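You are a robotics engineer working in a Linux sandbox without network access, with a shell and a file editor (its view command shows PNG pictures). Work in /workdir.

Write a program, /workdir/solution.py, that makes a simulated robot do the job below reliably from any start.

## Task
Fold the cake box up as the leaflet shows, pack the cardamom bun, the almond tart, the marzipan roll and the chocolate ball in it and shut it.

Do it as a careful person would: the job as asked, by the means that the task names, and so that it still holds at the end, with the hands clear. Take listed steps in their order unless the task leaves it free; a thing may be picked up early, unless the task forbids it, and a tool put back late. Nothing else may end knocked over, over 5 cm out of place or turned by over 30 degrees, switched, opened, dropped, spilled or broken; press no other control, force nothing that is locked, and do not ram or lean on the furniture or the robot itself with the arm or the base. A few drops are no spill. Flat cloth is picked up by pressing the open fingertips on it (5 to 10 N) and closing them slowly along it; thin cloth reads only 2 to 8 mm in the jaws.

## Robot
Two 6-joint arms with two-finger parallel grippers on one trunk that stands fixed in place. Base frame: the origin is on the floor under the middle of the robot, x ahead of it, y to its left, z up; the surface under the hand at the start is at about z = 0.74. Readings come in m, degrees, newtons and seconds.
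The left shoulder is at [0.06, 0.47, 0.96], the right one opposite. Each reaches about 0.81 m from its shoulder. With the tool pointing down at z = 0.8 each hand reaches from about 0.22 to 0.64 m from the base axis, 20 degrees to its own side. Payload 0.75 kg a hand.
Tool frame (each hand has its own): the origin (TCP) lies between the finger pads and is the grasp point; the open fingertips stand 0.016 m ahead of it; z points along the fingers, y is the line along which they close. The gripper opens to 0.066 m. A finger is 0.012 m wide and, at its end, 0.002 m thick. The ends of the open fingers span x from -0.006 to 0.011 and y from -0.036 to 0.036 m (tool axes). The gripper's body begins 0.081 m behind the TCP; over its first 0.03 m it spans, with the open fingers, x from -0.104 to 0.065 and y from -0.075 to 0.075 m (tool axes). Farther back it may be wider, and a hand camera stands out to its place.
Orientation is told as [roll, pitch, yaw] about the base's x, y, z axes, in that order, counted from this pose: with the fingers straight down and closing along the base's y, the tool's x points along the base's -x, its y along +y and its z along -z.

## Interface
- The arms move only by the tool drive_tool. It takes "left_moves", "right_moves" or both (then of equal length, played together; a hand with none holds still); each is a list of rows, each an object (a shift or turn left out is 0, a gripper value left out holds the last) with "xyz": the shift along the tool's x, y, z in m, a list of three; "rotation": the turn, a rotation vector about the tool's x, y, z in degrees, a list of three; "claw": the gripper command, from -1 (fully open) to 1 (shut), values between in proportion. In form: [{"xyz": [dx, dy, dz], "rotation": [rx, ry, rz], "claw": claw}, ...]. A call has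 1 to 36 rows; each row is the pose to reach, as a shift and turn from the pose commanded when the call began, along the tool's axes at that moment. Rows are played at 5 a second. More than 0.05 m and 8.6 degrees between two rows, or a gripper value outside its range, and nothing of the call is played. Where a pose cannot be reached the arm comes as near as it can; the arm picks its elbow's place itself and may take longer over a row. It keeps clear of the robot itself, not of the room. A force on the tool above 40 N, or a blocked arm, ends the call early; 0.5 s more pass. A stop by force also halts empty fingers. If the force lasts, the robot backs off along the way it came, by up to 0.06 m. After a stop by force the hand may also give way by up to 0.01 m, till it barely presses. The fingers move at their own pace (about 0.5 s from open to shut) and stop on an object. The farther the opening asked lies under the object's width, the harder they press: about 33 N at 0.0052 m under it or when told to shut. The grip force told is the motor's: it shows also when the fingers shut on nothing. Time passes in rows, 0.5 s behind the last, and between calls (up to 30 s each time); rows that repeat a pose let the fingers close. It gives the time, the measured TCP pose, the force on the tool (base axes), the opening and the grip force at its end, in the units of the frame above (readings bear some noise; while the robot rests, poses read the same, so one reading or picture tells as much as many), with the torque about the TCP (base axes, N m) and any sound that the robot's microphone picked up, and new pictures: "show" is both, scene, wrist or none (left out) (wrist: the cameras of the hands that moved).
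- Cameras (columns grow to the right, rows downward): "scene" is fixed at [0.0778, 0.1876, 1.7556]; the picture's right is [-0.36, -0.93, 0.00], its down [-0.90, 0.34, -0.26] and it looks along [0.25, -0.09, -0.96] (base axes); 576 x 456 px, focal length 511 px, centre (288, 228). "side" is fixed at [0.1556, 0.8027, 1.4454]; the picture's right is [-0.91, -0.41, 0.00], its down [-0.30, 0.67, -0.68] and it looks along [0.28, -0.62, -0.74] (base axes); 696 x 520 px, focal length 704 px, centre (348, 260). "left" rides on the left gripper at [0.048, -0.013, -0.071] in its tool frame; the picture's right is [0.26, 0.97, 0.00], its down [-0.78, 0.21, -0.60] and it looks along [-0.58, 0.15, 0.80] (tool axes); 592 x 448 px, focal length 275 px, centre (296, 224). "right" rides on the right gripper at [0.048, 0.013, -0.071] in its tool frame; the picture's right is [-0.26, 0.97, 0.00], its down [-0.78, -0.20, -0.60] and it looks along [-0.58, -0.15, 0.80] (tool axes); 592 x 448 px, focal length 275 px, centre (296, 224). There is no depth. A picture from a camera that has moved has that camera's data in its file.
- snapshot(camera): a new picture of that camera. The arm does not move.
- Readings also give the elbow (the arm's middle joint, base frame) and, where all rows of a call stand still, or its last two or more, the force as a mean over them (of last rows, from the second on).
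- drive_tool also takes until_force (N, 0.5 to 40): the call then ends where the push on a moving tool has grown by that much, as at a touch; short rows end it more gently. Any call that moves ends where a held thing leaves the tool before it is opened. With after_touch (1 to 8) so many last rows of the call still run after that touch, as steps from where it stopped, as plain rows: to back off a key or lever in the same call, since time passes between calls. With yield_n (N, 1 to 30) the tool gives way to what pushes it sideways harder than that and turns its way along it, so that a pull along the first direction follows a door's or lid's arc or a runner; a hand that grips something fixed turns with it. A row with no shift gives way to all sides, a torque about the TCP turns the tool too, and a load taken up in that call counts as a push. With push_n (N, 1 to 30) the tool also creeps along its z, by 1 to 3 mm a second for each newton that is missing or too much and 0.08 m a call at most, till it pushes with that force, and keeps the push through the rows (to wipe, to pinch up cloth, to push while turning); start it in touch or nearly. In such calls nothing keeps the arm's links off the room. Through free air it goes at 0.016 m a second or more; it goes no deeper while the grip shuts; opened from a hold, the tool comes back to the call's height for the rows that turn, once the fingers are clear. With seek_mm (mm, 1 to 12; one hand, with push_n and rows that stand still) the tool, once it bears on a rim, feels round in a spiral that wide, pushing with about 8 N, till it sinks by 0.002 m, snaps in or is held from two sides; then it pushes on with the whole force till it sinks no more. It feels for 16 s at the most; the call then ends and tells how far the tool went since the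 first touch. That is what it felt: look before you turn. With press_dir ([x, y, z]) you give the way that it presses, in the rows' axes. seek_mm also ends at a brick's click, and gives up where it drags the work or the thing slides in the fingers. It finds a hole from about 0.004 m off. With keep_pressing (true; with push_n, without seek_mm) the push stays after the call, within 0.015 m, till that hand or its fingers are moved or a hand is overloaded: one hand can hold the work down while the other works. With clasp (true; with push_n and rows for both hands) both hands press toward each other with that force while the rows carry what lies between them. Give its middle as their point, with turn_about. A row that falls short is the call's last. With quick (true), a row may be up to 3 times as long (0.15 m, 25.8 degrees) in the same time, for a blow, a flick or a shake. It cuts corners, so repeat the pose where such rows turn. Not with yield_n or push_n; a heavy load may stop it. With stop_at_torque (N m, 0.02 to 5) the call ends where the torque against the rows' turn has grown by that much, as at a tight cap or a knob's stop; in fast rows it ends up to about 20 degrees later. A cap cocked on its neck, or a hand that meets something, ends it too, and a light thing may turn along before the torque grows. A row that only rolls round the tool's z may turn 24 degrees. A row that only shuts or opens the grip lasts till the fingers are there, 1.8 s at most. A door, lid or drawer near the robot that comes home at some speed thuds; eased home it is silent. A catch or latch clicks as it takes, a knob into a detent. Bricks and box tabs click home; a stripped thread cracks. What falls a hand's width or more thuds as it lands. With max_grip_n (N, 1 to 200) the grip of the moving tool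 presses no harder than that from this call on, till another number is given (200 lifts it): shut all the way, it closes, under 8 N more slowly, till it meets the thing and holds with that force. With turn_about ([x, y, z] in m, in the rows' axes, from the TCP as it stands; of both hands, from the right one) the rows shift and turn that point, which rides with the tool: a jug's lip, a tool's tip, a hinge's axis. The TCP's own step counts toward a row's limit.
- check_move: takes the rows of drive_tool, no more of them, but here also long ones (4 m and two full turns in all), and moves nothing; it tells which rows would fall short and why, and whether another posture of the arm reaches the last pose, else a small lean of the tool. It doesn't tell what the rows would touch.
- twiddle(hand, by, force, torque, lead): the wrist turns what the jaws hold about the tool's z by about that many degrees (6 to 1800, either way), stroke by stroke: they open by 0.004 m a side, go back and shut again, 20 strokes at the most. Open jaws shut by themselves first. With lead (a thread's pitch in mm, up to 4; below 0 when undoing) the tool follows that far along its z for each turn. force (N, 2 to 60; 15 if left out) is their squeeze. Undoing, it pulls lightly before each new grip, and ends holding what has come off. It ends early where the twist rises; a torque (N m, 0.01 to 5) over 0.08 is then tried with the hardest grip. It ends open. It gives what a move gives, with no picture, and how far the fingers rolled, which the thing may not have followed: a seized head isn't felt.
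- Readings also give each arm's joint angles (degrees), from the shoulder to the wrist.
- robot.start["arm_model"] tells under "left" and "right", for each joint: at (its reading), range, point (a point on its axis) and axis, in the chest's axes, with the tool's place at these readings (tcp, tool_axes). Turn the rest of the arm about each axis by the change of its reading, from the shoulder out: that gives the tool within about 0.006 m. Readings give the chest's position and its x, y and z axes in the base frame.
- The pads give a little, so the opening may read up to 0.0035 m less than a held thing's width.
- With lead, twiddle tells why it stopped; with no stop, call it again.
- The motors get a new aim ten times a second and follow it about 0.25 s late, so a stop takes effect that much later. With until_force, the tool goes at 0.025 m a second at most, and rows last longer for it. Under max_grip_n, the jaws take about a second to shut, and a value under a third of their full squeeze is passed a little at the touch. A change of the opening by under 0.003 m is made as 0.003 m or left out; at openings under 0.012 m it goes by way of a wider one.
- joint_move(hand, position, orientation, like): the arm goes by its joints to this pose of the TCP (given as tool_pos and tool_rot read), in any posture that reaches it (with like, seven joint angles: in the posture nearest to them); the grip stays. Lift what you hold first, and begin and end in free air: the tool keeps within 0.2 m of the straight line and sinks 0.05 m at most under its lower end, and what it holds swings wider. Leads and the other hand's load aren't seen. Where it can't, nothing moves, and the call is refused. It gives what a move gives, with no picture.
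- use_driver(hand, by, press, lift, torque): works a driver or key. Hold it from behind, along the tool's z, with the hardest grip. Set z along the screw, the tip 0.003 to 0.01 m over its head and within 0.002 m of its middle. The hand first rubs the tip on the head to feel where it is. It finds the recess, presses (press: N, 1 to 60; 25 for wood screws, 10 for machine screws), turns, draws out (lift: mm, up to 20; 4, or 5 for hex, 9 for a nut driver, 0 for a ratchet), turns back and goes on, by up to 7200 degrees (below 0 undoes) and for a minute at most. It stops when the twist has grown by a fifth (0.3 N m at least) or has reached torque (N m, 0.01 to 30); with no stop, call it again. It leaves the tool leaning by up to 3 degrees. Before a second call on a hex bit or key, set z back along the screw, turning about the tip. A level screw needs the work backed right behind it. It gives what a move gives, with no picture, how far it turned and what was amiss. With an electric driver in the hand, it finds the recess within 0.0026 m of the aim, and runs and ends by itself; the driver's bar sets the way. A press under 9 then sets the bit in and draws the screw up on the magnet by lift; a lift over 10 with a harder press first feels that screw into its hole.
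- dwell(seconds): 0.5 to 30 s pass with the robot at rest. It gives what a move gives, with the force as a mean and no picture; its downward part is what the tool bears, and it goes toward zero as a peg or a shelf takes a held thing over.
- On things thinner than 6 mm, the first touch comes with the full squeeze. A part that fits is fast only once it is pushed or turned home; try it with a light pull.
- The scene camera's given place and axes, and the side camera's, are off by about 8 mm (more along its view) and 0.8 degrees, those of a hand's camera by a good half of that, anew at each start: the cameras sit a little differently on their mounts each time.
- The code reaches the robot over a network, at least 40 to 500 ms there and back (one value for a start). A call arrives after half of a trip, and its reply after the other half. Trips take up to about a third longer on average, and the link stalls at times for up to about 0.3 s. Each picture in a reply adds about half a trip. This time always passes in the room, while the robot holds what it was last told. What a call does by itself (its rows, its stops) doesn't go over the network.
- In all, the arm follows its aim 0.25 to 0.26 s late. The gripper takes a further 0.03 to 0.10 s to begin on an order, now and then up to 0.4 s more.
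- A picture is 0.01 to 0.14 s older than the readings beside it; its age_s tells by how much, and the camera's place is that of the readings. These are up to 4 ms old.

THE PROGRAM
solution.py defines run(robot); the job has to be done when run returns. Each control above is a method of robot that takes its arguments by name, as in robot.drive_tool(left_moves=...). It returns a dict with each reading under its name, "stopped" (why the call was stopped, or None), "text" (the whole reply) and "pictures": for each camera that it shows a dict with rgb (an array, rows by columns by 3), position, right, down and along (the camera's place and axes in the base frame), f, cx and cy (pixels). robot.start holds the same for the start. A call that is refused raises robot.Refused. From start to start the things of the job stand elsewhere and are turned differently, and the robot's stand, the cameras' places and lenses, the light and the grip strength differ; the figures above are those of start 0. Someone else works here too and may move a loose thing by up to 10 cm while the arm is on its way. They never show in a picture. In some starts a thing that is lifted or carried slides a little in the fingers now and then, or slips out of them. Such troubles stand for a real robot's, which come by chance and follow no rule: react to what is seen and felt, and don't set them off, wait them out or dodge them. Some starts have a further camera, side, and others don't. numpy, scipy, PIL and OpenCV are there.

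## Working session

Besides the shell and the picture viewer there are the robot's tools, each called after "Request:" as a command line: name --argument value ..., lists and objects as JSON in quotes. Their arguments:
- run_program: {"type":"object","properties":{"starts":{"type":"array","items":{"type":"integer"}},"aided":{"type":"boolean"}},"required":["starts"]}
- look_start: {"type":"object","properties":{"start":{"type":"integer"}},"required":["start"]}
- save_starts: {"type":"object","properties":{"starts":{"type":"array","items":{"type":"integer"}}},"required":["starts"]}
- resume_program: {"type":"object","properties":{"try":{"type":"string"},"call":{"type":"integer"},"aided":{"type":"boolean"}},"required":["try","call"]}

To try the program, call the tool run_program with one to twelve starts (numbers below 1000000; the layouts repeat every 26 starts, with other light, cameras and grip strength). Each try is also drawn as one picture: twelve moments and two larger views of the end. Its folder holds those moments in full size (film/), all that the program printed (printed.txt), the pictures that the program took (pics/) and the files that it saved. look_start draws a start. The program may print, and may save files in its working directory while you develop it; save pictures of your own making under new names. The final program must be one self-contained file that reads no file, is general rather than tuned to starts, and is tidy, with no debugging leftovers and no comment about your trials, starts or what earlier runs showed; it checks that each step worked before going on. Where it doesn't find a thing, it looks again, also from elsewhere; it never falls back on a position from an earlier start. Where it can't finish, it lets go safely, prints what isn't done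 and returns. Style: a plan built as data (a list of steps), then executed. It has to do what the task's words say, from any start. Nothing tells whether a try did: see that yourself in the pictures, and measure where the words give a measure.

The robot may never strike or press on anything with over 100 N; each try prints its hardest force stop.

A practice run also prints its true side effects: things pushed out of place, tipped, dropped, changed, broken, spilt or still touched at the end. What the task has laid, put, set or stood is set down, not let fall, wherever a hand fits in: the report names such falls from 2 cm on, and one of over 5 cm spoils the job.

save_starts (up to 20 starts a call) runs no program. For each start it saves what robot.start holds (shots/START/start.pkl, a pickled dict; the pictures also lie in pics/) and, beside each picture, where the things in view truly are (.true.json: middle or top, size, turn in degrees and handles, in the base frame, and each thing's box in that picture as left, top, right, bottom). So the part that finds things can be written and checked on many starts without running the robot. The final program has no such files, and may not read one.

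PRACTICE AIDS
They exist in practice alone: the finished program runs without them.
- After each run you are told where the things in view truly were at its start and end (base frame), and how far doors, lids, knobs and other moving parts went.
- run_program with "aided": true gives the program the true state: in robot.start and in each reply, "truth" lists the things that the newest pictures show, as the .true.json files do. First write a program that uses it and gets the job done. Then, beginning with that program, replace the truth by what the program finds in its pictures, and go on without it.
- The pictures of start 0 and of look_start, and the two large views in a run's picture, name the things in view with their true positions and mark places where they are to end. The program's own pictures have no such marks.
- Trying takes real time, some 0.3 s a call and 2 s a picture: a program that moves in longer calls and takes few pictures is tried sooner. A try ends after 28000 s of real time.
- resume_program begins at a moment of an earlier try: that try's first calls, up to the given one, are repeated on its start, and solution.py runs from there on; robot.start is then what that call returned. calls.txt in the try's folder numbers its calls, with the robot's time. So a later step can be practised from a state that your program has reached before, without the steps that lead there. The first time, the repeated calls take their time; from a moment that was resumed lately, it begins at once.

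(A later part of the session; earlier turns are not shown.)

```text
truly, parts that move: cake box front wall turns from 90 (shut) to 0 (open) degrees: -0 at the start, -0.1 to 117.5 on the way, 65.9 at the end; cake box wall top turns from 90 (shut) to 0 (open) degrees: -0 at the start, -0.1 to 19.7 on the way, 7.8 at the end; cake box left front ear turns from 90 (shut) to 0 (open) degrees: -0 at the start, -41 to 155.9 on the way, 90.8 at the end; cake box left side turns from 90 (shut) to 0 (open) degrees: -0 at the start, -0 to 149.2 on the way, 70.4 at the end; cake box inner wall turns from 90 (shut) to 0 (open) degrees: -0 at the start, -0 to 23.7 on the way, 10.5 at the end; cake box right front ear turns from 90 (shut) to 0 (open) degrees: -0 at the start, -32.3 to 156.7 on the way, 91.3 at the end; cake box right side turns from 90 (shut) to 0 (open) degrees: -0 at the start, -0 to 147.9 on the way, 62.7 at the end; cake box back wall turns from 90 (shut) to 0 (open) degrees: -0 at the start, -0.5 to 5.9 on the way, 0.1 at the end
Could not roll the inner wall over and click it home: the left hand does not reach [ 0.53 -0.05  0.82].
Not done: roll the inner wall over and click it home; set the back ears square; raise the back wall and lid; pack the cardamom bun; pack the almond tart; pack the marzipan roll; pack the chocolate ball; shut the lid

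start 274: the program ran to its end; ended at 2479 s after 2073 calls; force stops 16, the hardest at 57 N; side effects: none; picture: runs/091_start274/film.png
truly, at the start (base frame, m): cake box middle [0.299, 0.22, 0.741], turned -16.0 degrees; cardamom bun middle [0.405, -0.109, 0.757], turned -120.0 degrees; cake box inside top [0.3, 0.221, 0.743], turned -16.0 degrees; almond tart middle [0.442, -0.227, 0.757], turned -36.0 degrees; marzipan roll middle [0.487, -0.153, 0.756], turned -25.0 degrees; chocolate ball middle [0.36, -0.179, 0.759], turned -120.0 degrees; cake box right side middle [0.413, 0.188, 0.741], turned to -0.0 degrees (shut 90.0, open 0.0); cake tray middle [0.425, -0.167, 0.745], turned -120.0 degrees; cake box leaflet middle [0.589, 0.221, 0.873], turned -96.0 degrees; cake box right front ear middle [0.385, 0.089, 0.741], turned to -0.0 degrees (shut 90.0, open 0.0); cake box front wall middle [0.271, 0.12, 0.741], turned to -0.0 degrees (shut 90.0, open 0.0); cake box right back ear middle [0.44, 0.287, 0.741], turned to 0.0 degrees (shut 90.0, open 0.0); cake box wall top middle [0.263, 0.092, 0.741], turned to -0.0 degrees (shut 90.0, open 0.0); cake box back wall middle [0.327, 0.319, 0.741], turned to -0.0 degrees (shut 90.0, open 0.0); cake box inner wall middle [0.255, 0.063, 0.741], turned to -0.0 degrees (shut 90.0, open 0.0); cake box left side middle [0.185, 0.252, 0.741], turned to -0.0 degrees (shut 90.0, open 0.0)
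truly, at the end (base frame, m): cake box middle [0.339, 0.125, 0.741], turned -5.0 degrees; cardamom bun middle [0.365, 0.153, 0.756], turned -81.0 degrees; cake box inside top [0.339, 0.127, 0.743], turned -5.0 degrees; almond tart middle [0.313, 0.11, 0.756], turned -102.0 degrees; marzipan roll middle [0.389, 0.104, 0.755], turned 60.0 degrees; chocolate ball middle [0.295, 0.169, 0.758], turned -118.0 degrees; cake box left back ear middle [0.284, 0.203, 0.768], turned to 90.0 degrees (shut 90.0, open 0.0); cake box back wall middle [0.346, 0.203, 0.768], turned to 87.8 degrees (shut 90.0, open 0.0); cake tray middle [0.425, -0.167, 0.745], turned -121.0 degrees; cake box right back ear middle [0.407, 0.193, 0.768], turned to 89.9 degrees (shut 90.0, open 0.0); cake box lid middle [0.34, 0.132, 0.791], turned to 94.7 degrees (shut 90.0, open 0.0); cake box left lid wing middle [0.254, 0.137, 0.771], turned to 91.8 degrees (shut 90.0, open 0.0); cake box left side middle [0.248, 0.133, 0.768], turned to 90.0 degrees (shut 90.0, open 0.0); cake box right lid wing middle [0.425, 0.123, 0.771], turned to 93.8 degrees (shut 90.0, open 0.0); cake box right side middle [0.43, 0.117, 0.768], turned to 90.0 degrees (shut 90.0, open 0.0); cake box wall top middle [0.333, 0.052, 0.795], turned to 86.2 degrees (shut 90.0, open 0.0)
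truly, parts that move: cake box right side turns from 90 (shut) to 0 (open) degrees: -0 at the start, -0 to 148 on the way, 90 at the end; cake box right front ear turns from 90 (shut) to 0 (open) degrees: -0 at the start, -32.8 to 143.9 on the way, 89.6 at the end; cake box front wall turns from 90 (shut) to 0 (open) degrees: -0 at the start, -0.1 to 91.4 on the way, 89.5 at the end; cake box right back ear turns from 90 (shut) to 0 (open) degrees: 0 at the start, -32.7 to 171.2 on the way, 89.9 at the end; cake box wall top turns from 90 (shut) to 0 (open) degrees: -0 at the start, -0.1 to 97.5 on the way, 86.2 at the end; cake box back wall turns from 90 (shut) to 0 (open) degrees: -0 at the start, -1.4 to 91.1 on the way, 87.8 at the end; cake box inner wall turns from 90 (shut) to 0 (open) degrees: -0 at the start, -0 to 109.2 on the way, 94.2 at the end; cake box left side turns from 90 (shut) to 0 (open) degrees: -0 at the start, -0 to 149.8 on the way, 90 at the end
The box is folded, packed and shut.

start 276: the program ran to its end; ended at 1728 s after 1823 calls; force stops 25, the hardest at 49 N; side effects: cake box front is still touched; cake box right side is still touched; picture: runs/091_start276/film.png
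truly, at the start (base frame, m): cake box middle [0.407, 0.261, 0.741], turned 13.0 degrees; cardamom bun middle [0.448, -0.194, 0.757], turned 28.0 degrees; cake box inside top [0.406, 0.263, 0.743], turned 13.0 degrees; almond tart middle [0.478, -0.074, 0.757], turned 112.0 degrees; marzipan roll middle [0.401, -0.113, 0.756], turned 123.0 degrees; chocolate ball middle [0.523, -0.158, 0.759], turned 28.0 degrees; cake tray middle [0.461, -0.134, 0.745], turned 28.0 degrees; cake box left side middle [0.291, 0.235, 0.741], turned to 0.0 degrees (shut 90.0, open 0.0); cake box front wall middle [0.429, 0.161, 0.741], turned to -0.0 degrees (shut 90.0, open 0.0); cake box left front ear middle [0.314, 0.135, 0.741], turned to -0.0 degrees (shut 90.0, open 0.0); cake box wall top middle [0.436, 0.131, 0.741], turned to -0.0 degrees (shut 90.0, open 0.0); cake box inner wall middle [0.442, 0.103, 0.741], turned to -0.0 degrees (shut 90.0, open 0.0); cake box back wall middle [0.384, 0.362, 0.741], turned to -0.0 degrees (shut 90.0, open 0.0); cake box left back ear middle [0.269, 0.335, 0.741], turned to 0.0 degrees (shut 90.0, open 0.0); cake box right side middle [0.522, 0.287, 0.741], turned to -0.0 degrees (shut 90.0, open 0.0); cake box right front ear middle [0.544, 0.187, 0.741], turned to -0.0 degrees (shut 90.0, open 0.0)
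truly, at the end (base frame, m): cake box middle [0.276, -0.405, 0.892], turned 180.0 degrees; cardamom bun middle [0.448, -0.203, 0.757], turned 24.0 degrees; cake box inside top [0.276, -0.407, 0.891], turned 180.0 degrees; almond tart middle [0.485, -0.085, 0.757], turned 109.0 degrees; marzipan roll middle [0.406, -0.119, 0.756], turned 119.0 degrees; chocolate ball middle [0.524, -0.171, 0.759], turned 25.0 degrees; cake box front wall middle [0.276, -0.394, 0.989], turned to 45.4 degrees (shut 90.0, open 0.0); cake box wall top middle [0.275, -0.409, 1.015], turned to 12.0 degrees (shut 90.0, open 0.0); cake box left front ear middle [0.353, -0.419, 0.971], turned to 93.9 degrees (shut 90.0, open 0.0); cake box inner wall middle [0.275, -0.431, 1.034], turned to 11.0 degrees (shut 90.0, open 0.0); cake box right front ear middle [0.206, -0.415, 0.969], turned to 93.8 degrees (shut 90.0, open 0.0); cake box left side middle [0.379, -0.429, 0.9], turned to 63.7 degrees (shut 90.0, open 0.0); cake box right side middle [0.178, -0.43, 0.899], turned to 76.2 degrees (shut 90.0, open 0.0); cake box left back ear middle [0.355, -0.465, 0.824], turned to 69.6 degrees (shut 90.0, open 0.0); cake box back wall middle [0.276, -0.437, 0.794], turned to 0.3 degrees (shut 90.0, open 0.0); cake box right back ear middle [0.206, -0.46, 0.827], turned to 79.4 degrees (shut 90.0, open 0.0)
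truly, parts that move: cake box left side turns from 90 (shut) to 0 (open) degrees: 0 at the start, 0 to 145.7 on the way, 63.7 at the end; cake box front wall turns from 90 (shut) to 0 (open) degrees: -0 at the start, -0.1 to 127 on the way, 45.4 at the end; cake box left front ear turns from 90 (shut) to 0 (open) degrees: -0 at the start, -26.4 to 159 on the way, 93.9 at the end; cake box wall top turns from 90 (shut) to 0 (open) degrees: -0 at the start, -0.1 to 25.8 on the way, 12 at the end; cake box inner wall turns from 90 (shut) to 0 (open) degrees: -0 at the start, -0 to 28.6 on the way, 11 at the end; cake box back wall turns from 90 (shut) to 0 (open) degrees: -0 at the start, -0.4 to 4.8 on the way, 0.3 at the end; cake box left back ear turns from 90 (shut) to 0 (open) degrees: 0 at the start, -26.3 to 124.4 on the way, 69.6 at the end; cake box right side turns from 90 (shut) to 0 (open) degrees: -0 at the start, -0 to 148 on the way, 76.2 at the end
Could not roll the inner wall over and click it home: the left hand does not reach [ 0.64 -0.31  0.83].
Not done: roll the inner wall over and click it home; set the back ears square; raise the back wall and lid; pack the cardamom bun; pack the almond tart; pack the marzipan roll; pack the chocolate ball; shut the lid

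start 278: the program ran to its end; ended at 1906 s after 1646 calls; force stops 15, the hardest at 44 N; side effects: none; picture: runs/091_start278/film.png
truly, at the start (base frame, m): cake box middle [0.305, 0.243, 0.741], turned 20.0 degrees; cardamom bun middle [0.441, -0.22, 0.757], turned 50.0 degrees; cake box inside top [0.304, 0.245, 0.743], turned 20.0 degrees; almond tart middle [0.423, -0.098, 0.757], turned 134.0 degrees; marzipan roll middle [0.367, -0.163, 0.756], turned 145.0 degrees; chocolate ball middle [0.496, -0.158, 0.759], turned 50.0 degrees; cake box wall top middle [0.35, 0.118, 0.741], turned to -0.0 degrees (shut 90.0, open 0.0); cake box front wall middle [0.34, 0.146, 0.741], turned to -0.0 degrees (shut 90.0, open 0.0); cake box inner wall middle [0.36, 0.09, 0.741], turned to -0.0 degrees (shut 90.0, open 0.0); cake box left front ear middle [0.229, 0.107, 0.741], turned to -0.0 degrees (shut 90.0, open 0.0); cake tray middle [0.43, -0.159, 0.745], turned 50.0 degrees; cake box right front ear middle [0.451, 0.187, 0.741], turned to -0.0 degrees (shut 90.0, open 0.0); cake box left side middle [0.194, 0.203, 0.741], turned to -0.0 degrees (shut 90.0, open 0.0); cake box right side middle [0.416, 0.283, 0.741], turned to -0.0 degrees (shut 90.0, open 0.0); cake box leaflet middle [0.617, 0.242, 0.873], turned -106.0 degrees; cake box back wall middle [0.27, 0.34, 0.741], turned to -0.0 degrees (shut 90.0, open 0.0)
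truly, at the end (base frame, m): cake box middle [0.339, 0.115, 0.741], turned -5.0 degrees; cardamom bun middle [0.364, 0.146, 0.756], turned 101.0 degrees; cake box inside top [0.339, 0.117, 0.743], turned -5.0 degrees; almond tart middle [0.314, 0.098, 0.756], turned 80.0 degrees; marzipan roll middle [0.387, 0.094, 0.755], turned 60.0 degrees; chocolate ball middle [0.297, 0.162, 0.758], turned 82.0 degrees; cake box left back ear middle [0.284, 0.192, 0.768], turned to 93.9 degrees (shut 90.0, open 0.0); cake box back wall middle [0.346, 0.192, 0.768], turned to 88.2 degrees (shut 90.0, open 0.0); cake tray middle [0.434, -0.174, 0.745], turned 48.0 degrees; cake box right back ear middle [0.407, 0.18, 0.768], turned to 93.9 degrees (shut 90.0, open 0.0); cake box lid middle [0.34, 0.122, 0.791], turned to 94.3 degrees (shut 90.0, open 0.0); cake box left lid wing middle [0.254, 0.128, 0.771], turned to 94.1 degrees (shut 90.0, open 0.0); cake box left side middle [0.248, 0.124, 0.768], turned to 90.1 degrees (shut 90.0, open 0.0); cake box right lid wing middle [0.425, 0.112, 0.771], turned to 93.9 degrees (shut 90.0, open 0.0); cake box right side middle [0.43, 0.107, 0.768], turned to 90.2 degrees (shut 90.0, open 0.0); cake box leaflet middle [0.638, 0.239, 0.873], turned -102.0 degrees
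truly, parts that move: cake box wall top turns from 90 (shut) to 0 (open) degrees: -0 at the start, -0.1 to 97.7 on the way, 81.7 at the end; cake box front wall turns from 90 (shut) to 0 (open) degrees: -0 at the start, -0.1 to 91.2 on the way, 89.6 at the end; cake box inner wall turns from 90 (shut) to 0 (open) degrees: -0 at the start, -0 to 109.4 on the way, 98.5 at the end; cake box left front ear turns from 90 (shut) to 0 (open) degrees: -0 at the start, -41.2 to 150.2 on the way, 89.6 at the end; cake box right front ear turns from 90 (shut) to 0 (open) degrees: -0 at the start, -35.6 to 147.3 on the way, 89.6 at the end; cake box left side turns from 90 (shut) to 0 (open) degrees: -0 at the start, -0 to 150 on the way, 90.1 at the end; cake box right side turns from 90 (shut) to 0 (open) degrees: -0 at the start, -0 to 148.6 on the way, 90.2 at the end; cake box back wall turns from 90 (shut) to 0 (open) degrees: -0 at the start, -1 to 91 on the way, 88.2 at the end
The box is folded, packed and shut.

start 279: the program ran to its end; ended at 2008 s after 2054 calls; force stops 15, the hardest at 49 N; side effects: none; picture: runs/091_start279/film.png
truly, at the start (base frame, m): cake box middle [0.314, 0.13, 0.741], turned -5.0 degrees; cardamom bun middle [0.374, -0.297, 0.757], turned 47.0 degrees; cake box inside top [0.314, 0.132, 0.743], turned -5.0 degrees; almond tart middle [0.364, -0.173, 0.757], turned 131.0 degrees; marzipan roll middle [0.304, -0.236, 0.756], turned 142.0 degrees; chocolate ball middle [0.433, -0.238, 0.759], turned 47.0 degrees; cake tray middle [0.367, -0.235, 0.745], turned 47.0 degrees; cake box front wall middle [0.305, 0.027, 0.741], turned to -0.0 degrees (shut 90.0, open 0.0); cake box wall top middle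 [0.303, -0.002, 0.741], turned to -0.0 degrees (shut 90.0, open 0.0); cake box left front ear middle [0.188, 0.038, 0.741], turned to -0.0 degrees (shut 90.0, open 0.0); cake box inner wall middle [0.3, -0.032, 0.741], turned to -0.0 degrees (shut 90.0, open 0.0); cake box left side middle [0.196, 0.14, 0.741], turned to -0.0 degrees (shut 90.0, open 0.0); cake box right front ear middle [0.423, 0.018, 0.741], turned to -0.0 degrees (shut 90.0, open 0.0); cake box right side middle [0.432, 0.12, 0.741], turned to -0.0 degrees (shut 90.0, open 0.0); cake box back wall middle [0.323, 0.233, 0.741], turned to -0.0 degrees (shut 90.0, open 0.0); cake box left back ear middle [0.205, 0.242, 0.741], turned to 0.0 degrees (shut 90.0, open 0.0)
truly, at the end (base frame, m): cake box middle [0.338, 0.113, 0.742], turned -4.0 degrees; cardamom bun middle [0.374, -0.297, 0.757], turned 47.0 degrees; cake box inside top [0.338, 0.114, 0.743], turned -4.0 degrees; almond tart middle [0.364, -0.173, 0.757], turned 131.0 degrees; marzipan roll middle [0.304, -0.236, 0.756], turned 142.0 degrees; chocolate ball middle [0.433, -0.238, 0.759], turned 47.0 degrees; cake box lid flap middle [0.359, 0.398, 0.759], turned to 53.0 degrees (shut 90.0, open 0.0); cake box left lid wing middle [0.266, 0.323, 0.762], turned to 89.5 degrees (shut 90.0, open 0.0); cake box lid middle [0.353, 0.313, 0.742], turned to -0.0 degrees (shut 90.0, open 0.0); cake tray middle [0.367, -0.235, 0.745], turned 47.0 degrees; cake box right lid wing middle [0.439, 0.31, 0.762], turned to 91.6 degrees (shut 90.0, open 0.0); cake box left back ear middle [0.267, 0.202, 0.777], turned to 68.9 degrees (shut 90.0, open 0.0); cake box back wall middle [0.345, 0.216, 0.742], turned to 0.0 degrees (shut 90.0, open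 0.0); cake box right back ear middle [0.409, 0.185, 0.771], turned to 81.0 degrees (shut 90.0, open 0.0); cake box left side middle [0.236, 0.12, 0.766], turned to 66.7 degrees (shut 90.0, open 0.0); cake box inner wall middle [0.33, 0.012, 0.823], turned to 14.1 degrees (shut 90.0, open 0.0)
truly, parts that move: cake box front wall turns from 90 (shut) to 0 (open) degrees: -0 at the start, -0.1 to 124.1 on the way, 68.4 at the end; cake box wall top turns from 90 (shut) to 0 (open) degrees: -0 at the start, -0.6 to 12.8 on the way, 1.3 at the end; cake box left front ear turns from 90 (shut) to 0 (open) degrees: -0 at the start, -26.1 to 161.6 on the way, 92.7 at the end; cake box inner wall turns from 90 (shut) to 0 (open) degrees: -0 at the start, -0 to 34 on the way, 14.1 at the end; cake box left side turns from 90 (shut) to 0 (open) degrees: -0 at the start, -0 to 145.7 on the way, 66.7 at the end; cake box right front ear turns from 90 (shut) to 0 (open) degrees: -0 at the start, -27.9 to 161.6 on the way, 92.4 at the end; cake box right side turns from 90 (shut) to 0 (open) degrees: -0 at the start, -0 to 146.9 on the way, 83.7 at the end; cake box back wall turns from 90 (shut) to 0 (open) degrees: -0 at the start, -0.8 to 0.1 on the way, 0 at the end
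Could not roll the inner wall over and click it home: the box does not look as it should.
Not done: roll the inner wall over and click it home; set the back ears square; raise the back wall and lid; pack the cardamom bun; pack the almond tart; pack the marzipan roll; pack the chocolate ball; shut the lid

start 281: the program ran to its end; ended at 1720 s after 1915 calls; force stops 12, the hardest at 52 N; side effects: none; picture: runs/091_start281/film.png
truly, at the start (base frame, m): cake box middle [0.33, 0.185, 0.741], turned 33.0 degrees; cardamom bun middle [0.325, -0.263, 0.757], turned 23.0 degrees; cake box inside top [0.329, 0.187, 0.743], turned 33.0 degrees; almond tart middle [0.366, -0.146, 0.757], turned 107.0 degrees; marzipan roll middle [0.286, -0.179, 0.756], turned 118.0 degrees; chocolate ball middle [0.403, -0.234, 0.759], turned 23.0 degrees; cake box front wall middle [0.387, 0.099, 0.741], turned to -0.0 degrees (shut 90.0, open 0.0); cake box wall top middle [0.403, 0.074, 0.741], turned to -0.0 degrees (shut 90.0, open 0.0); cake box left front ear middle [0.288, 0.035, 0.741], turned to -0.0 degrees (shut 90.0, open 0.0); cake tray middle [0.344, -0.204, 0.745], turned 23.0 degrees; cake box inner wall middle [0.419, 0.049, 0.741], turned to -0.0 degrees (shut 90.0, open 0.0); cake box left side middle [0.231, 0.121, 0.741], turned to 0.0 degrees (shut 90.0, open 0.0); cake box right front ear middle [0.485, 0.164, 0.741], turned to -0.0 degrees (shut 90.0, open 0.0); cake box right side middle [0.429, 0.25, 0.741], turned to -0.0 degrees (shut 90.0, open 0.0); cake box back wall middle [0.274, 0.272, 0.741], turned to -0.0 degrees (shut 90.0, open 0.0); cake box left back ear middle [0.175, 0.206, 0.741], turned to 0.0 degrees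 (shut 90.0, open 0.0)
truly, at the end (base frame, m): cake box middle [0.43, -0.031, 0.747], turned -19.0 degrees; cardamom bun middle [0.325, -0.263, 0.757], turned 23.0 degrees; cake box inside top [0.43, -0.029, 0.748], turned -19.0 degrees; almond tart middle [0.366, -0.146, 0.757], turned 107.0 degrees; marzipan roll middle [0.286, -0.179, 0.756], turned 118.0 degrees; chocolate ball middle [0.403, -0.234, 0.759], turned 23.0 degrees; cake tray middle [0.344, -0.204, 0.745], turned 23.0 degrees; cake box inner wall middle [0.4, -0.117, 0.835], turned to 12.1 degrees (shut 90.0, open 0.0); cake box wall top middle [0.399, -0.12, 0.806], turned to 14.9 degrees (shut 90.0, open 0.0); cake box front wall middle [0.402, -0.112, 0.777], turned to 66.3 degrees (shut 90.0, open 0.0); cake box left lid wing middle [0.413, 0.191, 0.762], turned to 87.9 degrees (shut 90.0, open 0.0); cake box left front ear middle [0.321, -0.067, 0.791], turned to 91.9 degrees (shut 90.0, open 0.0); cake box right front ear middle [0.476, -0.12, 0.787], turned to 91.8 degrees (shut 90.0, open 0.0); cake box lid flap middle [0.522, 0.239, 0.759], turned to 54.4 degrees (shut 90.0, open 0.0); cake box left back ear middle [0.37, 0.087, 0.776], turned to 55.1 degrees (shut 90.0, open 0.0); cake box lid middle [0.495, 0.16, 0.742], turned to -0.0 degrees (shut 90.0, open 0.0)
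truly, parts that move: cake box front wall turns from 90 (shut) to 0 (open) degrees: -0 at the start, -0.1 to 120.7 on the way, 66.3 at the end; cake box wall top turns from 90 (shut) to 0 (open) degrees: -0 at the start, -1.4 to 27.4 on the way, 14.9 at the end; cake box left front ear turns from 90 (shut) to 0 (open) degrees: -0 at the start, -41.4 to 159.3 on the way, 91.9 at the end; cake box inner wall turns from 90 (shut) to 0 (open) degrees: -0 at the start, -0.3 to 31.8 on the way, 12.1 at the end; cake box left side turns from 90 (shut) to 0 (open) degrees: 0 at the start, 0 to 149.7 on the way, 43.1 at the end; cake box right front ear turns from 90 (shut) to 0 (open) degrees: -0 at the start, -27.9 to 160.3 on the way, 91.8 at the end; cake box right side turns from 90 (shut) to 0 (open) degrees: -0 at the start, -0 to 147.9 on the way, 69.9 at the end; cake box back wall turns from 90 (shut) to 0 (open) degrees: -0 at the start, -0.3 to 17.3 on the way, 4.1 at the end
Could not roll the inner wall over and click it home: the left hand does not reach [ 0.49 -0.07  0.83].
Not done: roll the inner wall over and click it home; set the back ears square; raise the back wall and lid; pack the cardamom bun; pack the almond tart; pack the marzipan roll; pack the chocolate ball; shut the lid

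start 283: the program ran to its end; ended at 2594 s after 2365 calls; force stops 27, the hardest at 51 N; side effects: none; picture: runs/091_start283/film.png
truly, at the start (base frame, m): cake box middle [0.448, 0.181, 0.741], turned 2.0 degrees; cardamom bun middle [0.414, -0.101, 0.757], turned 160.0 degrees; cake box inside top [0.448, 0.183, 0.743], turned 2.0 degrees; almond tart middle [0.305, -0.16, 0.757], turned -116.0 degrees; marzipan roll middle [0.386, -0.19, 0.756], turned -105.0 degrees; chocolate ball middle [0.337, -0.07, 0.759], turned 160.0 degrees; cake box left side middle [0.33, 0.177, 0.741], turned to -0.0 degrees (shut 90.0, open 0.0); cake tray middle [0.361, -0.132, 0.745], turned 160.0 degrees; cake box left back ear middle [0.326, 0.28, 0.741], turned to 0.0 degrees (shut 90.0, open 0.0); cake box left front ear middle [0.333, 0.075, 0.741], turned to -0.0 degrees (shut 90.0, open 0.0); cake box back wall middle [0.444, 0.284, 0.741], turned to -0.0 degrees (shut 90.0, open 0.0); cake box front wall middle [0.451, 0.078, 0.741], turned to -0.0 degrees (shut 90.0, open 0.0); cake box wall top middle [0.452, 0.048, 0.741], turned to -0.0 degrees (shut 90.0, open 0.0); cake box inner wall middle [0.453, 0.019, 0.741], turned to -0.0 degrees (shut 90.0, open 0.0); cake box right side middle [0.566, 0.185, 0.741], turned to -0.0 degrees (shut 90.0, open 0.0); cake box left lid wing middle [0.334, 0.382, 0.741], turned to 0.0 degrees (shut 90.0, open 0.0)
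truly, at the end (base frame, m): cake box middle [0.343, 0.112, 0.741], turned -6.0 degrees; cardamom bun middle [0.368, 0.141, 0.756], turned -173.0 degrees; cake box inside top [0.344, 0.114, 0.743], turned -6.0 degrees; almond tart middle [0.317, 0.101, 0.756], turned 81.0 degrees; marzipan roll middle [0.395, 0.094, 0.755], turned -122.0 degrees; chocolate ball middle [0.302, 0.157, 0.758], turned 167.0 degrees; cake box left back ear middle [0.289, 0.191, 0.768], turned to 91.4 degrees (shut 90.0, open 0.0); cake box back wall middle [0.352, 0.189, 0.768], turned to 88.0 degrees (shut 90.0, open 0.0); cake tray middle [0.36, -0.144, 0.745], turned 164.0 degrees; cake box right back ear middle [0.413, 0.178, 0.768], turned to 91.6 degrees (shut 90.0, open 0.0); cake box lid middle [0.344, 0.119, 0.791], turned to 94.6 degrees (shut 90.0, open 0.0); cake box left lid wing middle [0.258, 0.126, 0.771], turned to 91.6 degrees (shut 90.0, open 0.0); cake box left side middle [0.252, 0.122, 0.768], turned to 89.9 degrees (shut 90.0, open 0.0); cake box right lid wing middle [0.429, 0.108, 0.771], turned to 93.2 degrees (shut 90.0, open 0.0); cake box right side middle [0.434, 0.103, 0.768], turned to 90.0 degrees (shut 90.0, open 0.0); cake box wall top middle [0.336, 0.039, 0.795], turned to 88.7 degrees (shut 90.0, open 0.0)
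truly, parts that move: cake box left side turns from 90 (shut) to 0 (open) degrees: -0 at the start, -0 to 152.2 on the way, 89.9 at the end; cake box left back ear turns from 90 (shut) to 0 (open) degrees: 0 at the start, -51.6 to 168.8 on the way, 91.4 at the end; cake box left front ear turns from 90 (shut) to 0 (open) degrees: -0 at the start, -51.7 to 147.2 on the way, 89.6 at the end; cake box back wall turns from 90 (shut) to 0 (open) degrees: -0 at the start, -0.4 to 91 on the way, 88 at the end; cake box front wall turns from 90 (shut) to 0 (open) degrees: -0 at the start, -0.7 to 91.2 on the way, 89.5 at the end; cake box wall top turns from 90 (shut) to 0 (open) degrees: -0 at the start, -0.1 to 100.1 on the way, 88.7 at the end; cake box inner wall turns from 90 (shut) to 0 (open) degrees: -0 at the start, -0.3 to 109 on the way, 91.7 at the end; cake box right side turns from 90 (shut) to 0 (open) degrees: -0 at the start, -0 to 150.6 on the way, 90 at the end
The box is folded, packed and shut.

start 285: the program ran to its end; ended at 1962 s after 2124 calls; force stops 39, the hardest at 60 N; side effects: none; picture: runs/091_start285/film.png
truly, at the start (base frame, m): cake box middle [0.384, 0.087, 0.741], turned -10.0 degrees; cardamom bun middle [0.497, -0.261, 0.757], turned 96.0 degrees; cake box inside top [0.384, 0.089, 0.743], turned -10.0 degrees; almond tart middle [0.397, -0.189, 0.757], turned -180.0 degrees; marzipan roll middle [0.405, -0.275, 0.756], turned -169.0 degrees; chocolate ball middle [0.491, -0.178, 0.759], turned 96.0 degrees; cake box front wall middle [0.366, -0.015, 0.741], turned to -0.0 degrees (shut 90.0, open 0.0); cake box left side middle [0.267, 0.107, 0.741], turned to -0.0 degrees (shut 90.0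, open 0.0); cake box wall top middle [0.361, -0.044, 0.741], turned to -0.0 degrees (shut 90.0, open 0.0); cake tray middle [0.446, -0.227, 0.745], turned 96.0 degrees; cake box left front ear middle [0.25, 0.006, 0.741], turned to -0.0 degrees (shut 90.0, open 0.0); cake box back wall middle [0.401, 0.189, 0.741], turned to -0.0 degrees (shut 90.0, open 0.0); cake box inner wall middle [0.356, -0.073, 0.741], turned to -0.0 degrees (shut 90.0, open 0.0); cake box right side middle [0.5, 0.067, 0.741], turned to -0.0 degrees (shut 90.0, open 0.0); cake box left back ear middle [0.285, 0.208, 0.741], turned to 0.0 degrees (shut 90.0, open 0.0); cake box right front ear middle [0.483, -0.034, 0.741], turned to -0.0 degrees (shut 90.0, open 0.0)
truly, at the end (base frame, m): cake box middle [0.438, 0.036, 0.742], turned -4.0 degrees; cardamom bun middle [0.497, -0.261, 0.757], turned 96.0 degrees; cake box inside top [0.438, 0.038, 0.743], turned -4.0 degrees; almond tart middle [0.397, -0.189, 0.757], turned -180.0 degrees; marzipan roll middle [0.405, -0.275, 0.756], turned -169.0 degrees; chocolate ball middle [0.491, -0.178, 0.759], turned 96.0 degrees; cake box lid flap middle [0.459, 0.319, 0.76], turned to 58.1 degrees (shut 90.0, open 0.0); cake box left lid wing middle [0.367, 0.247, 0.762], turned to 89.8 degrees (shut 90.0, open 0.0); cake tray middle [0.446, -0.227, 0.745], turned 96.0 degrees; cake box lid middle [0.453, 0.237, 0.742], turned to -0.0 degrees (shut 90.0, open 0.0); cake box inner wall middle [0.43, -0.067, 0.822], turned to 11.7 degrees (shut 90.0, open 0.0); cake box left back ear middle [0.361, 0.138, 0.773], turned to 40.6 degrees (shut 90.0, open 0.0); cake box wall top middle [0.43, -0.063, 0.793], turned to 4.0 degrees (shut 90.0, open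 0.0); cake box right lid wing middle [0.54, 0.233, 0.762], turned to 90.6 degrees (shut 90.0, open 0.0); cake box left front ear middle [0.357, -0.031, 0.778], turned to 90.6 degrees (shut 90.0, open 0.0); cake box front wall middle [0.431, -0.051, 0.766], turned to 66.4 degrees (shut 90.0, open 0.0)
truly, parts that move: cake box front wall turns from 90 (shut) to 0 (open) degrees: -0 at the start, -0.1 to 116 on the way, 66.4 at the end; cake box left side turns from 90 (shut) to 0 (open) degrees: -0 at the start, -0 to 148.3 on the way, 66.2 at the end; cake box wall top turns from 90 (shut) to 0 (open) degrees: -0 at the start, -0.1 to 12.8 on the way, 4 at the end; cake box left front ear turns from 90 (shut) to 0 (open) degrees: -0 at the start, -28.1 to 153.8 on the way, 90.6 at the end; cake box back wall turns from 90 (shut) to 0 (open) degrees: -0 at the start, -0.9 to 6.4 on the way, 0 at the end; cake box inner wall turns from 90 (shut) to 0 (open) degrees: -0 at the start, -0 to 31.3 on the way, 11.7 at the end; cake box right side turns from 90 (shut) to 0 (open) degrees: -0 at the start, -0 to 150.9 on the way, 71.7 at the end; cake box left back ear turns from 90 (shut) to 0 (open) degrees: 0 at the start, -28.2 to 130.4 on the way, 40.6 at the end
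Could not roll the inner wall over and click it home: the left hand does not reach [0.52 0.02 0.83].
Not done: roll the inner wall over and click it home; set the back ears square; raise the back wall and lid; pack the cardamom bun; pack the almond tart; pack the marzipan roll; pack the chocolate ball; shut the lid
```

```bash
cd /workdir; grep -n "^def \|^class " fin/f_fold.py; sed -n '/^def wedge_front/,$p' fin/f_fold.py
```

```text
5:def seat(job, hinge, force, setback, lean=0, width=JAWS):
18:def unseat(job, hinge, bearing):
31:def pinch_up(job, hinge, squeeze):
60:def lever_up(job, hinge, most=None):
79:def fold_over(job, hinge, angle):
94:def bend(job, name, goal, spot, most=None):
110:def swing_ear(job, side, end):
150:def turn_in_ear(job, side, end, goal, spot):
165:def hold_floor(job):
169:def wedge_front(job, spot):
194:def straddle(job, place, lean, width, force=(0, 0), claw=None, finger=-1):
201:def clinch(job):
232:def roll_front(job, spot):
287:def look_at_roll(job):
294:def rolled(job):
298:def locked(job):
302:def press_ridge(job):
314:def lock_front(job, spot):
def wedge_front(job, spot):
    """The right hand gets under the raised inner wall and lifts the front wall, while the left holds the floor."""
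    place(job, spot)
    hold_floor(job)
    job.loose = [{'front wall': (-2, 70), 'inner wall': (0, 60)}, *({f'{side} side': (60, 99)} for side in SIDES)]
    hinge, edge = Hinge(job, 'front wall', slant=True), 60 + 54 * cos(job.angle('inner wall'))

    def tip(place, force=(0, 0)):
        return hinge.aim(place, -42, JAWS, force, JAWS / 2)

    def behind(angle, push=1):
        return tip(48 * polar(angle) + 2 * polar(angle - 90) + (0, 1.5), push * min(4, angle / 10) * polar(angle + 90))

    job.travel('right', tip((edge + 8, 70)))
    job.move('right', [tip((edge + 8, 14))], speed=20, hold=1, free=True)
    for aims in ([tip((edge + 6, 4)), tip((edge - 12, 4))], [tip((88, 22), (-1, 2))], [tip((66, 4), (-2, 0))],
                 [tip((57, 8), (-2, 2)), tip((49, 18), (-2, 3)), behind(30)], [behind(45), behind(60)],
                 [behind(72), behind(81)]):
        job.move('right', aims, speed=10, hold=2)
    job.rig.dwell(1.5)
    job.move('right', [behind(66, 0), behind(48, 0), tip((50, 34)), tip((95, 85))], speed=20, hold=1)
    job.lift('left', 0.09)
    job.survey()


def straddle(job, place, lean, width, force=(0, 0), claw=None, finger=-1):
    """The right hand astride the front wall, with its inner (-1) or outer (1) fingertip at a place."""
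    near = job.local(np.r_[0.305, job.at(0, -70, 0)[1:]])[0]
    hinge = Hinge(job, 'front wall', (np.clip(near, -55, 0), 0), 270, slant=True)
    return hinge.aim(place, -lean, width if claw is None else claw, force, finger * width / 2)


def clinch(job):
    """Squeeze the doubled wall and slide the fingers down it, which drags its tabs into their slots."""
    arm, level = job.arms['right'], 17

    def height():
        return job.local(arm.tips()[0])[2]

    def clicked():
        return job.rig.clicks >= 2

    for squeeze, force in ((12, 23), (15, 27), (9, 23)):
        while height() < 10 and level < 28:
            level += 3
            job.ease('right', [straddle(job, (-12, level), 0, 15)], speed=6, hold=4, grip=200)
        job.move('right', [straddle(job, (-8, level), 0, 9, claw=0)], speed=8, hold=4, grip=200)
        if arm.width > 20 or clicked():
            break
        job.move('right', [arm.aim], hold=4, grip=squeeze)
        lower = straddle(job, (-8, height() - 1), 0, 9, claw=0)
        with suppress(Unreachable):
            Bearing(job.rig, 'right', force, lambda _: lower).build(None, clicked)
        job.ease('right', [raised(arm.aim, 0)] * 2, hold=1)
        if clicked():
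            job.expect(LOCKED)
            job.loose = []
            break
    aim, gape = raised(arm.aim, 0), 40 if clicked() else JAWS
    job.ease('right', [aim._replace(claw=w) for w in (14, 22, 22, 22, 40, gape, gape)] + [raised(aim, 0.1)], hold=1,
             grip=200)


def roll_front(job, spot):
    """Push the front wall upright and the inner wall over it and down."""
    if job.angle('left side') < 86:
        place(job, Spot((360, 180, 0), (345, 90, -10), (400, 245, 10)))
        carry(job, job.box[:3].copy(), 'left')
    carry(job, clear_pose(job, spot))
    place(job, spot)
    hold_floor(job)
    tip, job.loose, job.rig.clicks = partial(straddle, job), [ROLL], 0

    def pushing(wall, bend, lean, force, width=None, gap=0):
        """The inner fingertip is on the inner wall; with no width given, the outer one is behind the front wall.

        It pushes near the ridge at first, or else the weaker of the two creases there takes the whole bend.
        """
        reach, slope = np.interp(bend, (105, 120, 155), (10, 22, 46)), wall + bend
        top = 53.2 * polar(wall)
        spot = top + 6.7 * polar(wall + min(90, 0.7 * (bend - 20))) + reach * polar(slope)
        gap += 3.5 + (52 - reach) * np.tan(np.radians(np.clip(113 - lean - slope, 0, 40)))
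        spot += gap * polar(slope - 90)
        if width is None:
            jaws, out = polar(-lean), polar(wall - 90)
            width = max((top + 2 * out - spot) @ jaws, (2 - spot @ out) / (jaws @ out))
        return tip(spot + (0, 1.5), lean, width, force * polar(min(slope + 90, wall + 185)))

    def behind(wall, lean=33, width=JAWS, force=2, gap=2):
        """The outer fingertip is on the front wall."""
        return tip(47 * polar(wall) + gap * polar(wall - 90), lean, width, force * polar(wall + 90), finger=1)

    wall, bend = job.angle('front wall'), job.angle('inner wall')
    if bend < 70:
        start = pushing(wall, bend, 30, 0, 0, 20)
        above = raised(start, 0.06)
        stages = [([pushing(wall + 5, bend + 3, 30, 1, 0), pushing(max(70, wall), bend + 8, 30, 3, 0),
                    pushing(86, max(55, bend + 20), 30, 6, 0)], None),
                  ([pushing(87, max(70, bend + 22), 27, 8, 22), pushing(88, 90, 22, 9)], None)]
    else:
        start = behind(wall, force=0, gap=8)
        above = start._replace(place=start.place - 0.06 * start.axes[:, 2])
        stages = [([behind(wall + 10), behind(74), behind(84)], None),
                  ([behind(86, 30, 56), behind(87, 27, 48), behind(87, 24, 41), pushing(88, 95, 20, 6)], None)]
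    stages += [([pushing(89, 105, 17, 9), pushing(89, 120, 12, 6)], 14),
               ([pushing(89, 135, 7, 5), pushing(89, 150, 3, 6)], None),
               ([tip((-25, 17), 0, 29)], None), ([tip((-20, 17), 0, 22, claw=0)], 15),
               ([tip((-15, 17), 0, 17, claw=0)], 22)]
    job.travel('right', above)
    job.move('right', [start], speed=20, hold=1, free=True)
    job.expect({'front wall': 52, 'inner wall': 107})
    for aims, grip in stages:
        job.move('right', aims, speed=8, hold=4, grip=grip)
    clinch(job)
    job.lift('left', 0.09)
    look_at_roll(job)


def look_at_roll(job):
    """The front wall stays upright only while the inner wall is down behind it."""
    job.survey()
    if rolled(job):
        job.expect({'inner wall': 180})


def rolled(job):
    return job.angle('front wall') > 80


def locked(job):
    return rolled(job) and job.rig.clicks >= 2


def press_ridge(job):
    """Press on the inner edge of the rolled wall's top, to push tabs that are in their slots home."""
    arm = job.arms['right']
    lean = next((lean for lean in (3, 6, 9) if arm.reaches(job.aim((-15, -66, 110), 90, lean, 180))), 12)

    def pose(_=None):
        return job.aim((-15, -69.5, 58), 90, lean, 180, 0)
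    job.land('right', pose, 0.05)
    Bearing(job.rig, 'right', 26, pose).build(None, lambda: locked(job))
    job.lift('right', 0.05)


def lock_front(job, spot):
    if not rolled(job):
        roll_front(job, spot)
    else:
        place(job, spot)
        job.park('left')
        job.loose = [ROLL]
        job.land('right', lambda: straddle(job, (-20, 13), 0, 34), 0.07)
        clinch(job)
    if rolled(job) and not locked(job):
        job.park('left')
        job.loose = [ROLL]
        press_ridge(job)
    if job.loose:
        look_at_roll(job)
```

```bash
cd /workdir; cat fin/hook.py; cat dev/x9.py; ls runs | tail -30; ls runs/091_start279 | head; cat dev/pic.py
```

```text
# ================================================================ dev hook (logging, checkpoints)
import pickle, sys, time, traceback, os
RESUME, FIRST, LAST, SETUP, UNTIL = None, None, 99, None, 1e9
LOG = open('log.txt', 'w')
np.set_printoptions(suppress=True, linewidth=250, precision=3)
def log(*a): print(*a, file=LOG, flush=True)
def r0(v): return ' '.join('%.0f' % x for x in np.ravel(v))
def r1(v): return ' '.join('%.1f' % x for x in np.ravel(v))
def tname(n): return 'cake box ' + {'flap': 'lid flap', 'right wing': 'right lid wing', 'left wing': 'left lid wing'}.get(n, n)
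def short(n): return ''.join(w[0] for w in n.split())
class Halt(BaseException): pass
class Proxy:
    def __init__(s, robot):
        s.r, s.n, s.start, s.truth, s.fresh, s.t, s.pose, s.step = robot, 0, robot.start, {}, {}, 0, None, 0
        s.note(robot.start)
    def note(s, r):
        s.t = r.get('time_s', s.t)
        if r.get('truth') and r.get('pictures'):
            s.fresh = {t['name']: t for t in r['truth']}; s.truth.update(s.fresh); s.frame()
    def __getattr__(s, name):
        f = getattr(s.r, name)
        def g(**k):
            r = f(**k); s.n += 1; s.note(r)
            if name == 'check_move' and 'short' in r['text']: log('SHORT', r['text'][:300].replace('\n', '|'))
            if name == 'drive_tool':
                extra = [l for l in r['text'].split('\n') if not l.startswith(('left', 'right', 'time_s', 'chest', 'stops so far', 'stopped in row')) or 'short' in l]
                if extra: log('TEXT', s.n, extra)
                if r['stopped']: log('STOP', s.n, r['stopped'][:70])
            return r
        return g
    def ang(s, n): return s.truth.get('cake box ' + n, {'now': 0})['now']
    def frame(s):
        T = s.fresh; flat = lambda *ns: all(abs(s.ang(n)) < 2.5 for n in ns); A = []; P = []; D = []
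        K = {'right side': (91.4, 0, -90), 'left side': (-91.4, 0, 90), 'front wall': (0, -76.5, 180), 'back wall': (0, 76.6, 0)}
        if flat('front wall'): K['wall top'] = (0, -129.7, 180)
        if flat('back wall'): K['lid'] = (0, 130, 0)
        if flat('back wall', 'lid'): K.update({'right lid wing': (86.3, 201.5, -90), 'left lid wing': (-86.3, 201.5, 90), 'lid flap': (0, 273, 0)})
        if 'cake box' in T: A.append(0); P.append(complex(*T['cake box']['centre'][:2])); D.append(np.exp(1j * np.radians(T['cake box']['yaw'])))
        for k, (x, y, a) in K.items():
            t = T.get('cake box ' + k)
            if t: A.append(complex(x, y) / 1000); P.append(complex(*t['pivot'][:2])); D.append(complex(*t['axis'][:2]) * np.exp(-1j * np.radians(a)))
        if A:
            A = np.array(A); P = np.array(P); r = ((P - P.mean()) * np.conj(A - A.mean())).sum() + np.mean(D) * .015; r /= abs(r); c = P.mean() - r * A.mean()
            s.pose = [1000 * c.real, 1000 * c.imag, np.degrees(np.angle(r))]
    def state(s):
        return np.r_[s.pose, [sum(s.truth.get(tname(k), {'now': 0})['now'] for k in [n] + ['wall top'] * (n == 'inner wall')) for n in CREASES]]
P = None; JOB = None
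def callers(n=3):
    f, out = sys._getframe(2), []
    while f and len(out) < n:
        if f.f_code.co_name not in ('move', 'g', 'go', '_move', 'wrapped', '_look', 'carry_out', '_carry_out', '<listcomp>'): out.append(f.f_code.co_name)
        f = f.f_back
    return '<'.join(out)
def report(job, tag):
    est = job.box; T = P.state() if P.pose is not None else est; d = est - T
    ang = ' '.join(f'{short(n)}{T[SLOT[n]]:.0f}' + (f'({d[SLOT[n]]:+.0f})' if abs(d[SLOT[n]]) > 2.5 else '') for n in CREASES if abs(T[SLOT[n]]) > 1.5 or abs(d[SLOT[n]]) > 2.5)
    tilt = P.truth.get('cake box', {}).get('tilt')
    log(tag, P.n, f't{P.t:.0f}', r0(T[:3]), 'd', r1(d[:3]), ang, f'TILT{tilt}' if tilt else '')
def save(job):
    arms = {h: dict(a.__dict__, drive=(tuple(a.drive.aim), *a.drive[1:])) for h, a in job.arms.items()}
    rest = {k: v for k, v in job.__dict__.items() if k not in ('rig', 'arms', 'room')}
    pickle.dump(dict(arms=arms, job=rest, room=None if job.room is None else np.int8(np.clip(job.room, -100, 100)), n=P.n, truth=P.truth, pose=P.pose, step=P.step,
                     rig=dict(clicks=job.rig.clicks, scene_pose=job.rig.scene_pose, gains=job.rig.gains)), open(f'{P.n}.ck', 'wb'))
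def load(job, f):
    d = pickle.load(open(f'/workdir/runs/{f}.ck', 'rb'))
    for h, v in d['arms'].items():
        job.arms[h].__dict__.update(v, drive=Drive(Aim(*v['drive'][0]), *v['drive'][1:]))
    job.__dict__.update(d['job']); job.rig.__dict__.update(d['rig']); job.room = None if d['room'] is None else np.float32(d['room'])
    P.n, P.truth, P.pose, P.step = d['n'], d['truth'], d['pose'], d['step']
_rigmove = Rig.move
def _move(self, ways, *a, **k):
    ok = _rigmove(self, ways, *a, **k)
    for h in ways:
        arm = self.arms[h]; p, R = arm.tips(); aim = arm.drive.aim; B = turn([0, 0, JOB.box[2]]); want = aim.place - aim.axes[:, 1] * aim.offset / 1000
        log(' ', P.n, callers(2), h[0], P.t, '[' + r1(JOB.local(arm.finger(np.sign(aim.offset)))) + '] e', r1(1000 * (p - want) @ B), '/', r1(turn_of(R @ aim.axes.T) @ B),
            'ff', r0(aim.force @ B), 'F', r0(arm.force @ B), 'b %.0f' % arm.borne(), 'w %.1f %.1f' % (arm.width, arm.squeeze))
    if any(n in callers(3) for n in PEEK):
        P.snapshot(camera='right'); P.snapshot(camera='scene'); log('  PEEK', *[f"{k}={P.ang(k)}" for k in PEEKAT], 'tilt', P.truth.get('cake box', {}).get('tilt'), r0(P.pose))
    return ok
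PEEK, PEEKAT = (), ('front wall', 'wall top', 'inner wall', 'back wall', 'lid', 'lid flap')
Rig.move = _move
_fit_box = fit_box
def fit_box(pictures, state, free=(), shift=10, spin=5):
    t = time.process_time(); f = _fit_box(pictures, state, free, shift, spin)
    log('  FIT', P.n, [p.camera[0] for p in pictures], shift, 'match %.2f' % f.match, r1(f.state[:3] - state[:3]), 'cpu %.1f' % (time.process_time() - t)); return f
_joblook, _glance, _find = Job.look, Job.glance, Job.find
def _look(self, *a, **k):
    _joblook(self, *a, **k); report(self, '--- ' + callers(2)); save(self)
    if P.t > UNTIL: raise Halt
Job.look = _look
def wrapped(self, hand): _glance(self, hand); report(self, 'GLANCE ' + hand[0])
Job.glance = wrapped
def wrapped(self): _find(self); report(self, '--- find')
Job.find = wrapped
_fit_arms = fit_arms
def fit_arms(*a):
    out = _fit_arms(*a); log('CAL count', out[2], 'of', len(a[0]), {h: r1(np.degrees(x[6:12])) for h, x in out[0].items()}); return out
_find_cake = find_cake
def find_cake(picture, cake, near, reach):
    s = _find_cake(picture, cake, near, reach); name = next(n for n, c in CAKES.items() if c is cake); t = P.truth.get(name)
    log('CAKE', P.n, name.split()[1], picture.camera, reach, 'match %.2f' % s.match, r0(1000 * s.place[:2]), s.yaw,
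        *(['err', r1(1000 * (s.place[:2] - t['centre'][:2])), t.get('yaw'), 'local', r0(JOB.local(np.array(t['centre']))), 'tilt', t.get('tilt')] if t else [])); return s
_init = Failed.__init__
def wrapped(self, *a):
    _init(self, *a); c = callers(5)
    if not any(x in c for x in ('reaches', 'wrist_turn')): log('--- FAILED', P.n, type(self).__name__, *a, c)
Failed.__init__ = wrapped
_carry = carry_out
def carry_out(job, step):
    P.step = PLAN.index(step); log('=== STEP', P.step, step.what, P.n, f't{P.t:.0f}')
    if P.step > LAST: raise Halt
    out = _carry(job, step); report(job, f'=== end {out}'); P.step += 1; save(job); return out
_run, _jobinit = run, Job.__init__
def wrapped(self, robot):
    global JOB
    _jobinit(self, robot) if not RESUME else _resume(self, robot); JOB = self
    if SETUP: SETUP(self)
def _resume(job, robot):
    robot.start = dict(robot.start, pictures={}); _jobinit(job, robot); load(job, RESUME)
Job.__init__ = wrapped
def run(robot):
    global P, PLAN, carry_out
    P = Proxy(robot); inner = carry_out
    if 'CONFIG' in globals(): globals().update(CONFIG(robot.start['time_s']))
    def carry_out(job, step):
        first = FIRST if FIRST is not None else START[0] if START else (START.append(P.step) or P.step)
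        return None if PLAN.index(step) < first else inner(job, step)
    START = []
    try: _run(P)
    except Halt: log('=== HALT', P.n, P.t)
    except Exception: log('=== CRASH', traceback.format_exc()); print(traceback.format_exc()[-600:])
PEEK=('roll_front','clinch','press_peak'); PEEKAT=('front wall','wall top','inner wall','left side','right side','left front ear','right front ear')
_m2=Rig.move
def _split(self,ways,*a,**k):
    if SPLIT and sys._getframe(2).f_code.co_name=='roll_front' and len(ways.get('right',()))>1:
        aims=ways['right']
        for aim in aims[:-1]: _m2(self,{'right':[aim]},*a,**dict(k,hold=0))
        return _m2(self,{'right':aims[-1:]},*a,**k)
    return _m2(self,ways,*a,**k)
SPLIT=True; Rig.move=_split
_callers=callers
def callers(n=3): return '<'.join([c for c in _callers(n+3).split('<') if c not in('_split','callers')][:n])
def CONFIG(t):
    T={1231:'084_start204/1418',1543:'083_start166/1364',1597:'083_start173/1754'}
    return dict(RESUME=T[min(T,key=lambda k:abs(k-t))],FIRST=14,LAST=14)
PLAN[14]=PLAN[14]._replace(tries=1)
_run9=run
def run(robot):
    if not 2230<robot.start['time_s']<2240: return _run9(robot)
    def see(tag):
        T={}
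        for c in ('scene','left','right'): T.update({t['name']:t for t in robot.snapshot(camera=c).get('truth',[])})
        r=robot.dwell(seconds=.5)
        log(tag,{k:v for k,v in r.items() if k.endswith(('tool_pos','tool_rot','width','ft_force','finger_force'))})
        log('   ',{n.replace('cake box ',''):t.get('now',t['centre']) for n,t in T.items()})
    see('at')
    global P,JOB
    P=Proxy(robot); robot.start=dict(robot.start,pictures={}); P.start=robot.start; job=Job(P); JOB=job
    for hand,arm in job.arms.items():
        aim=raised(arm.aim,0)._replace(claw=min(JAWS,arm.width+14)); back=aim._replace(place=aim.place-.025*aim.axes[:,2])
        job.ease(hand,[aim,aim,back],speed=15,hold=1,grip=200); see(hand+' back')
        job.ease(hand,[raised(back,.07)],speed=15,hold=1); see(hand+' up')
087_start158
087_start182
087_start185
087_start190
087_start196
087_start213
088_start234
088_start237
088_start238
088_start239
088_start240
088_start242
088_start246
088_start247
088_start252
088_start254
088_start257
088_start258
089_start204
090_start239
091_start265
091_start269
091_start270
091_start274
091_start276
091_start278
091_start279
091_start281
091_start283
091_start285
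calls.txt
film
film.png
pics
printed.txt
solution.py
"python3 dev/pic.py run call...: montage of those snapshots"
import sys,glob,os; sys.path.insert(0,'/workdir/dev'); from mont import mont
D=f'/workdir/runs/{sys.argv[1]}'; pics=sorted(glob.glob(D+'/pics/*.png'),key=lambda f:int(os.path.basename(f).split('_')[0]))
snaps=[int(l.split()[0]) for l in open(D+'/calls.txt') if l.split()[-1]=='snapshot']
mont([pics[min(range(len(snaps)),key=lambda i:abs(snaps[i]-int(n)))-len(snaps)] for n in sys.argv[2:]],'/workdir/v/a.png',W=int(os.environ.get('W',500)))
```

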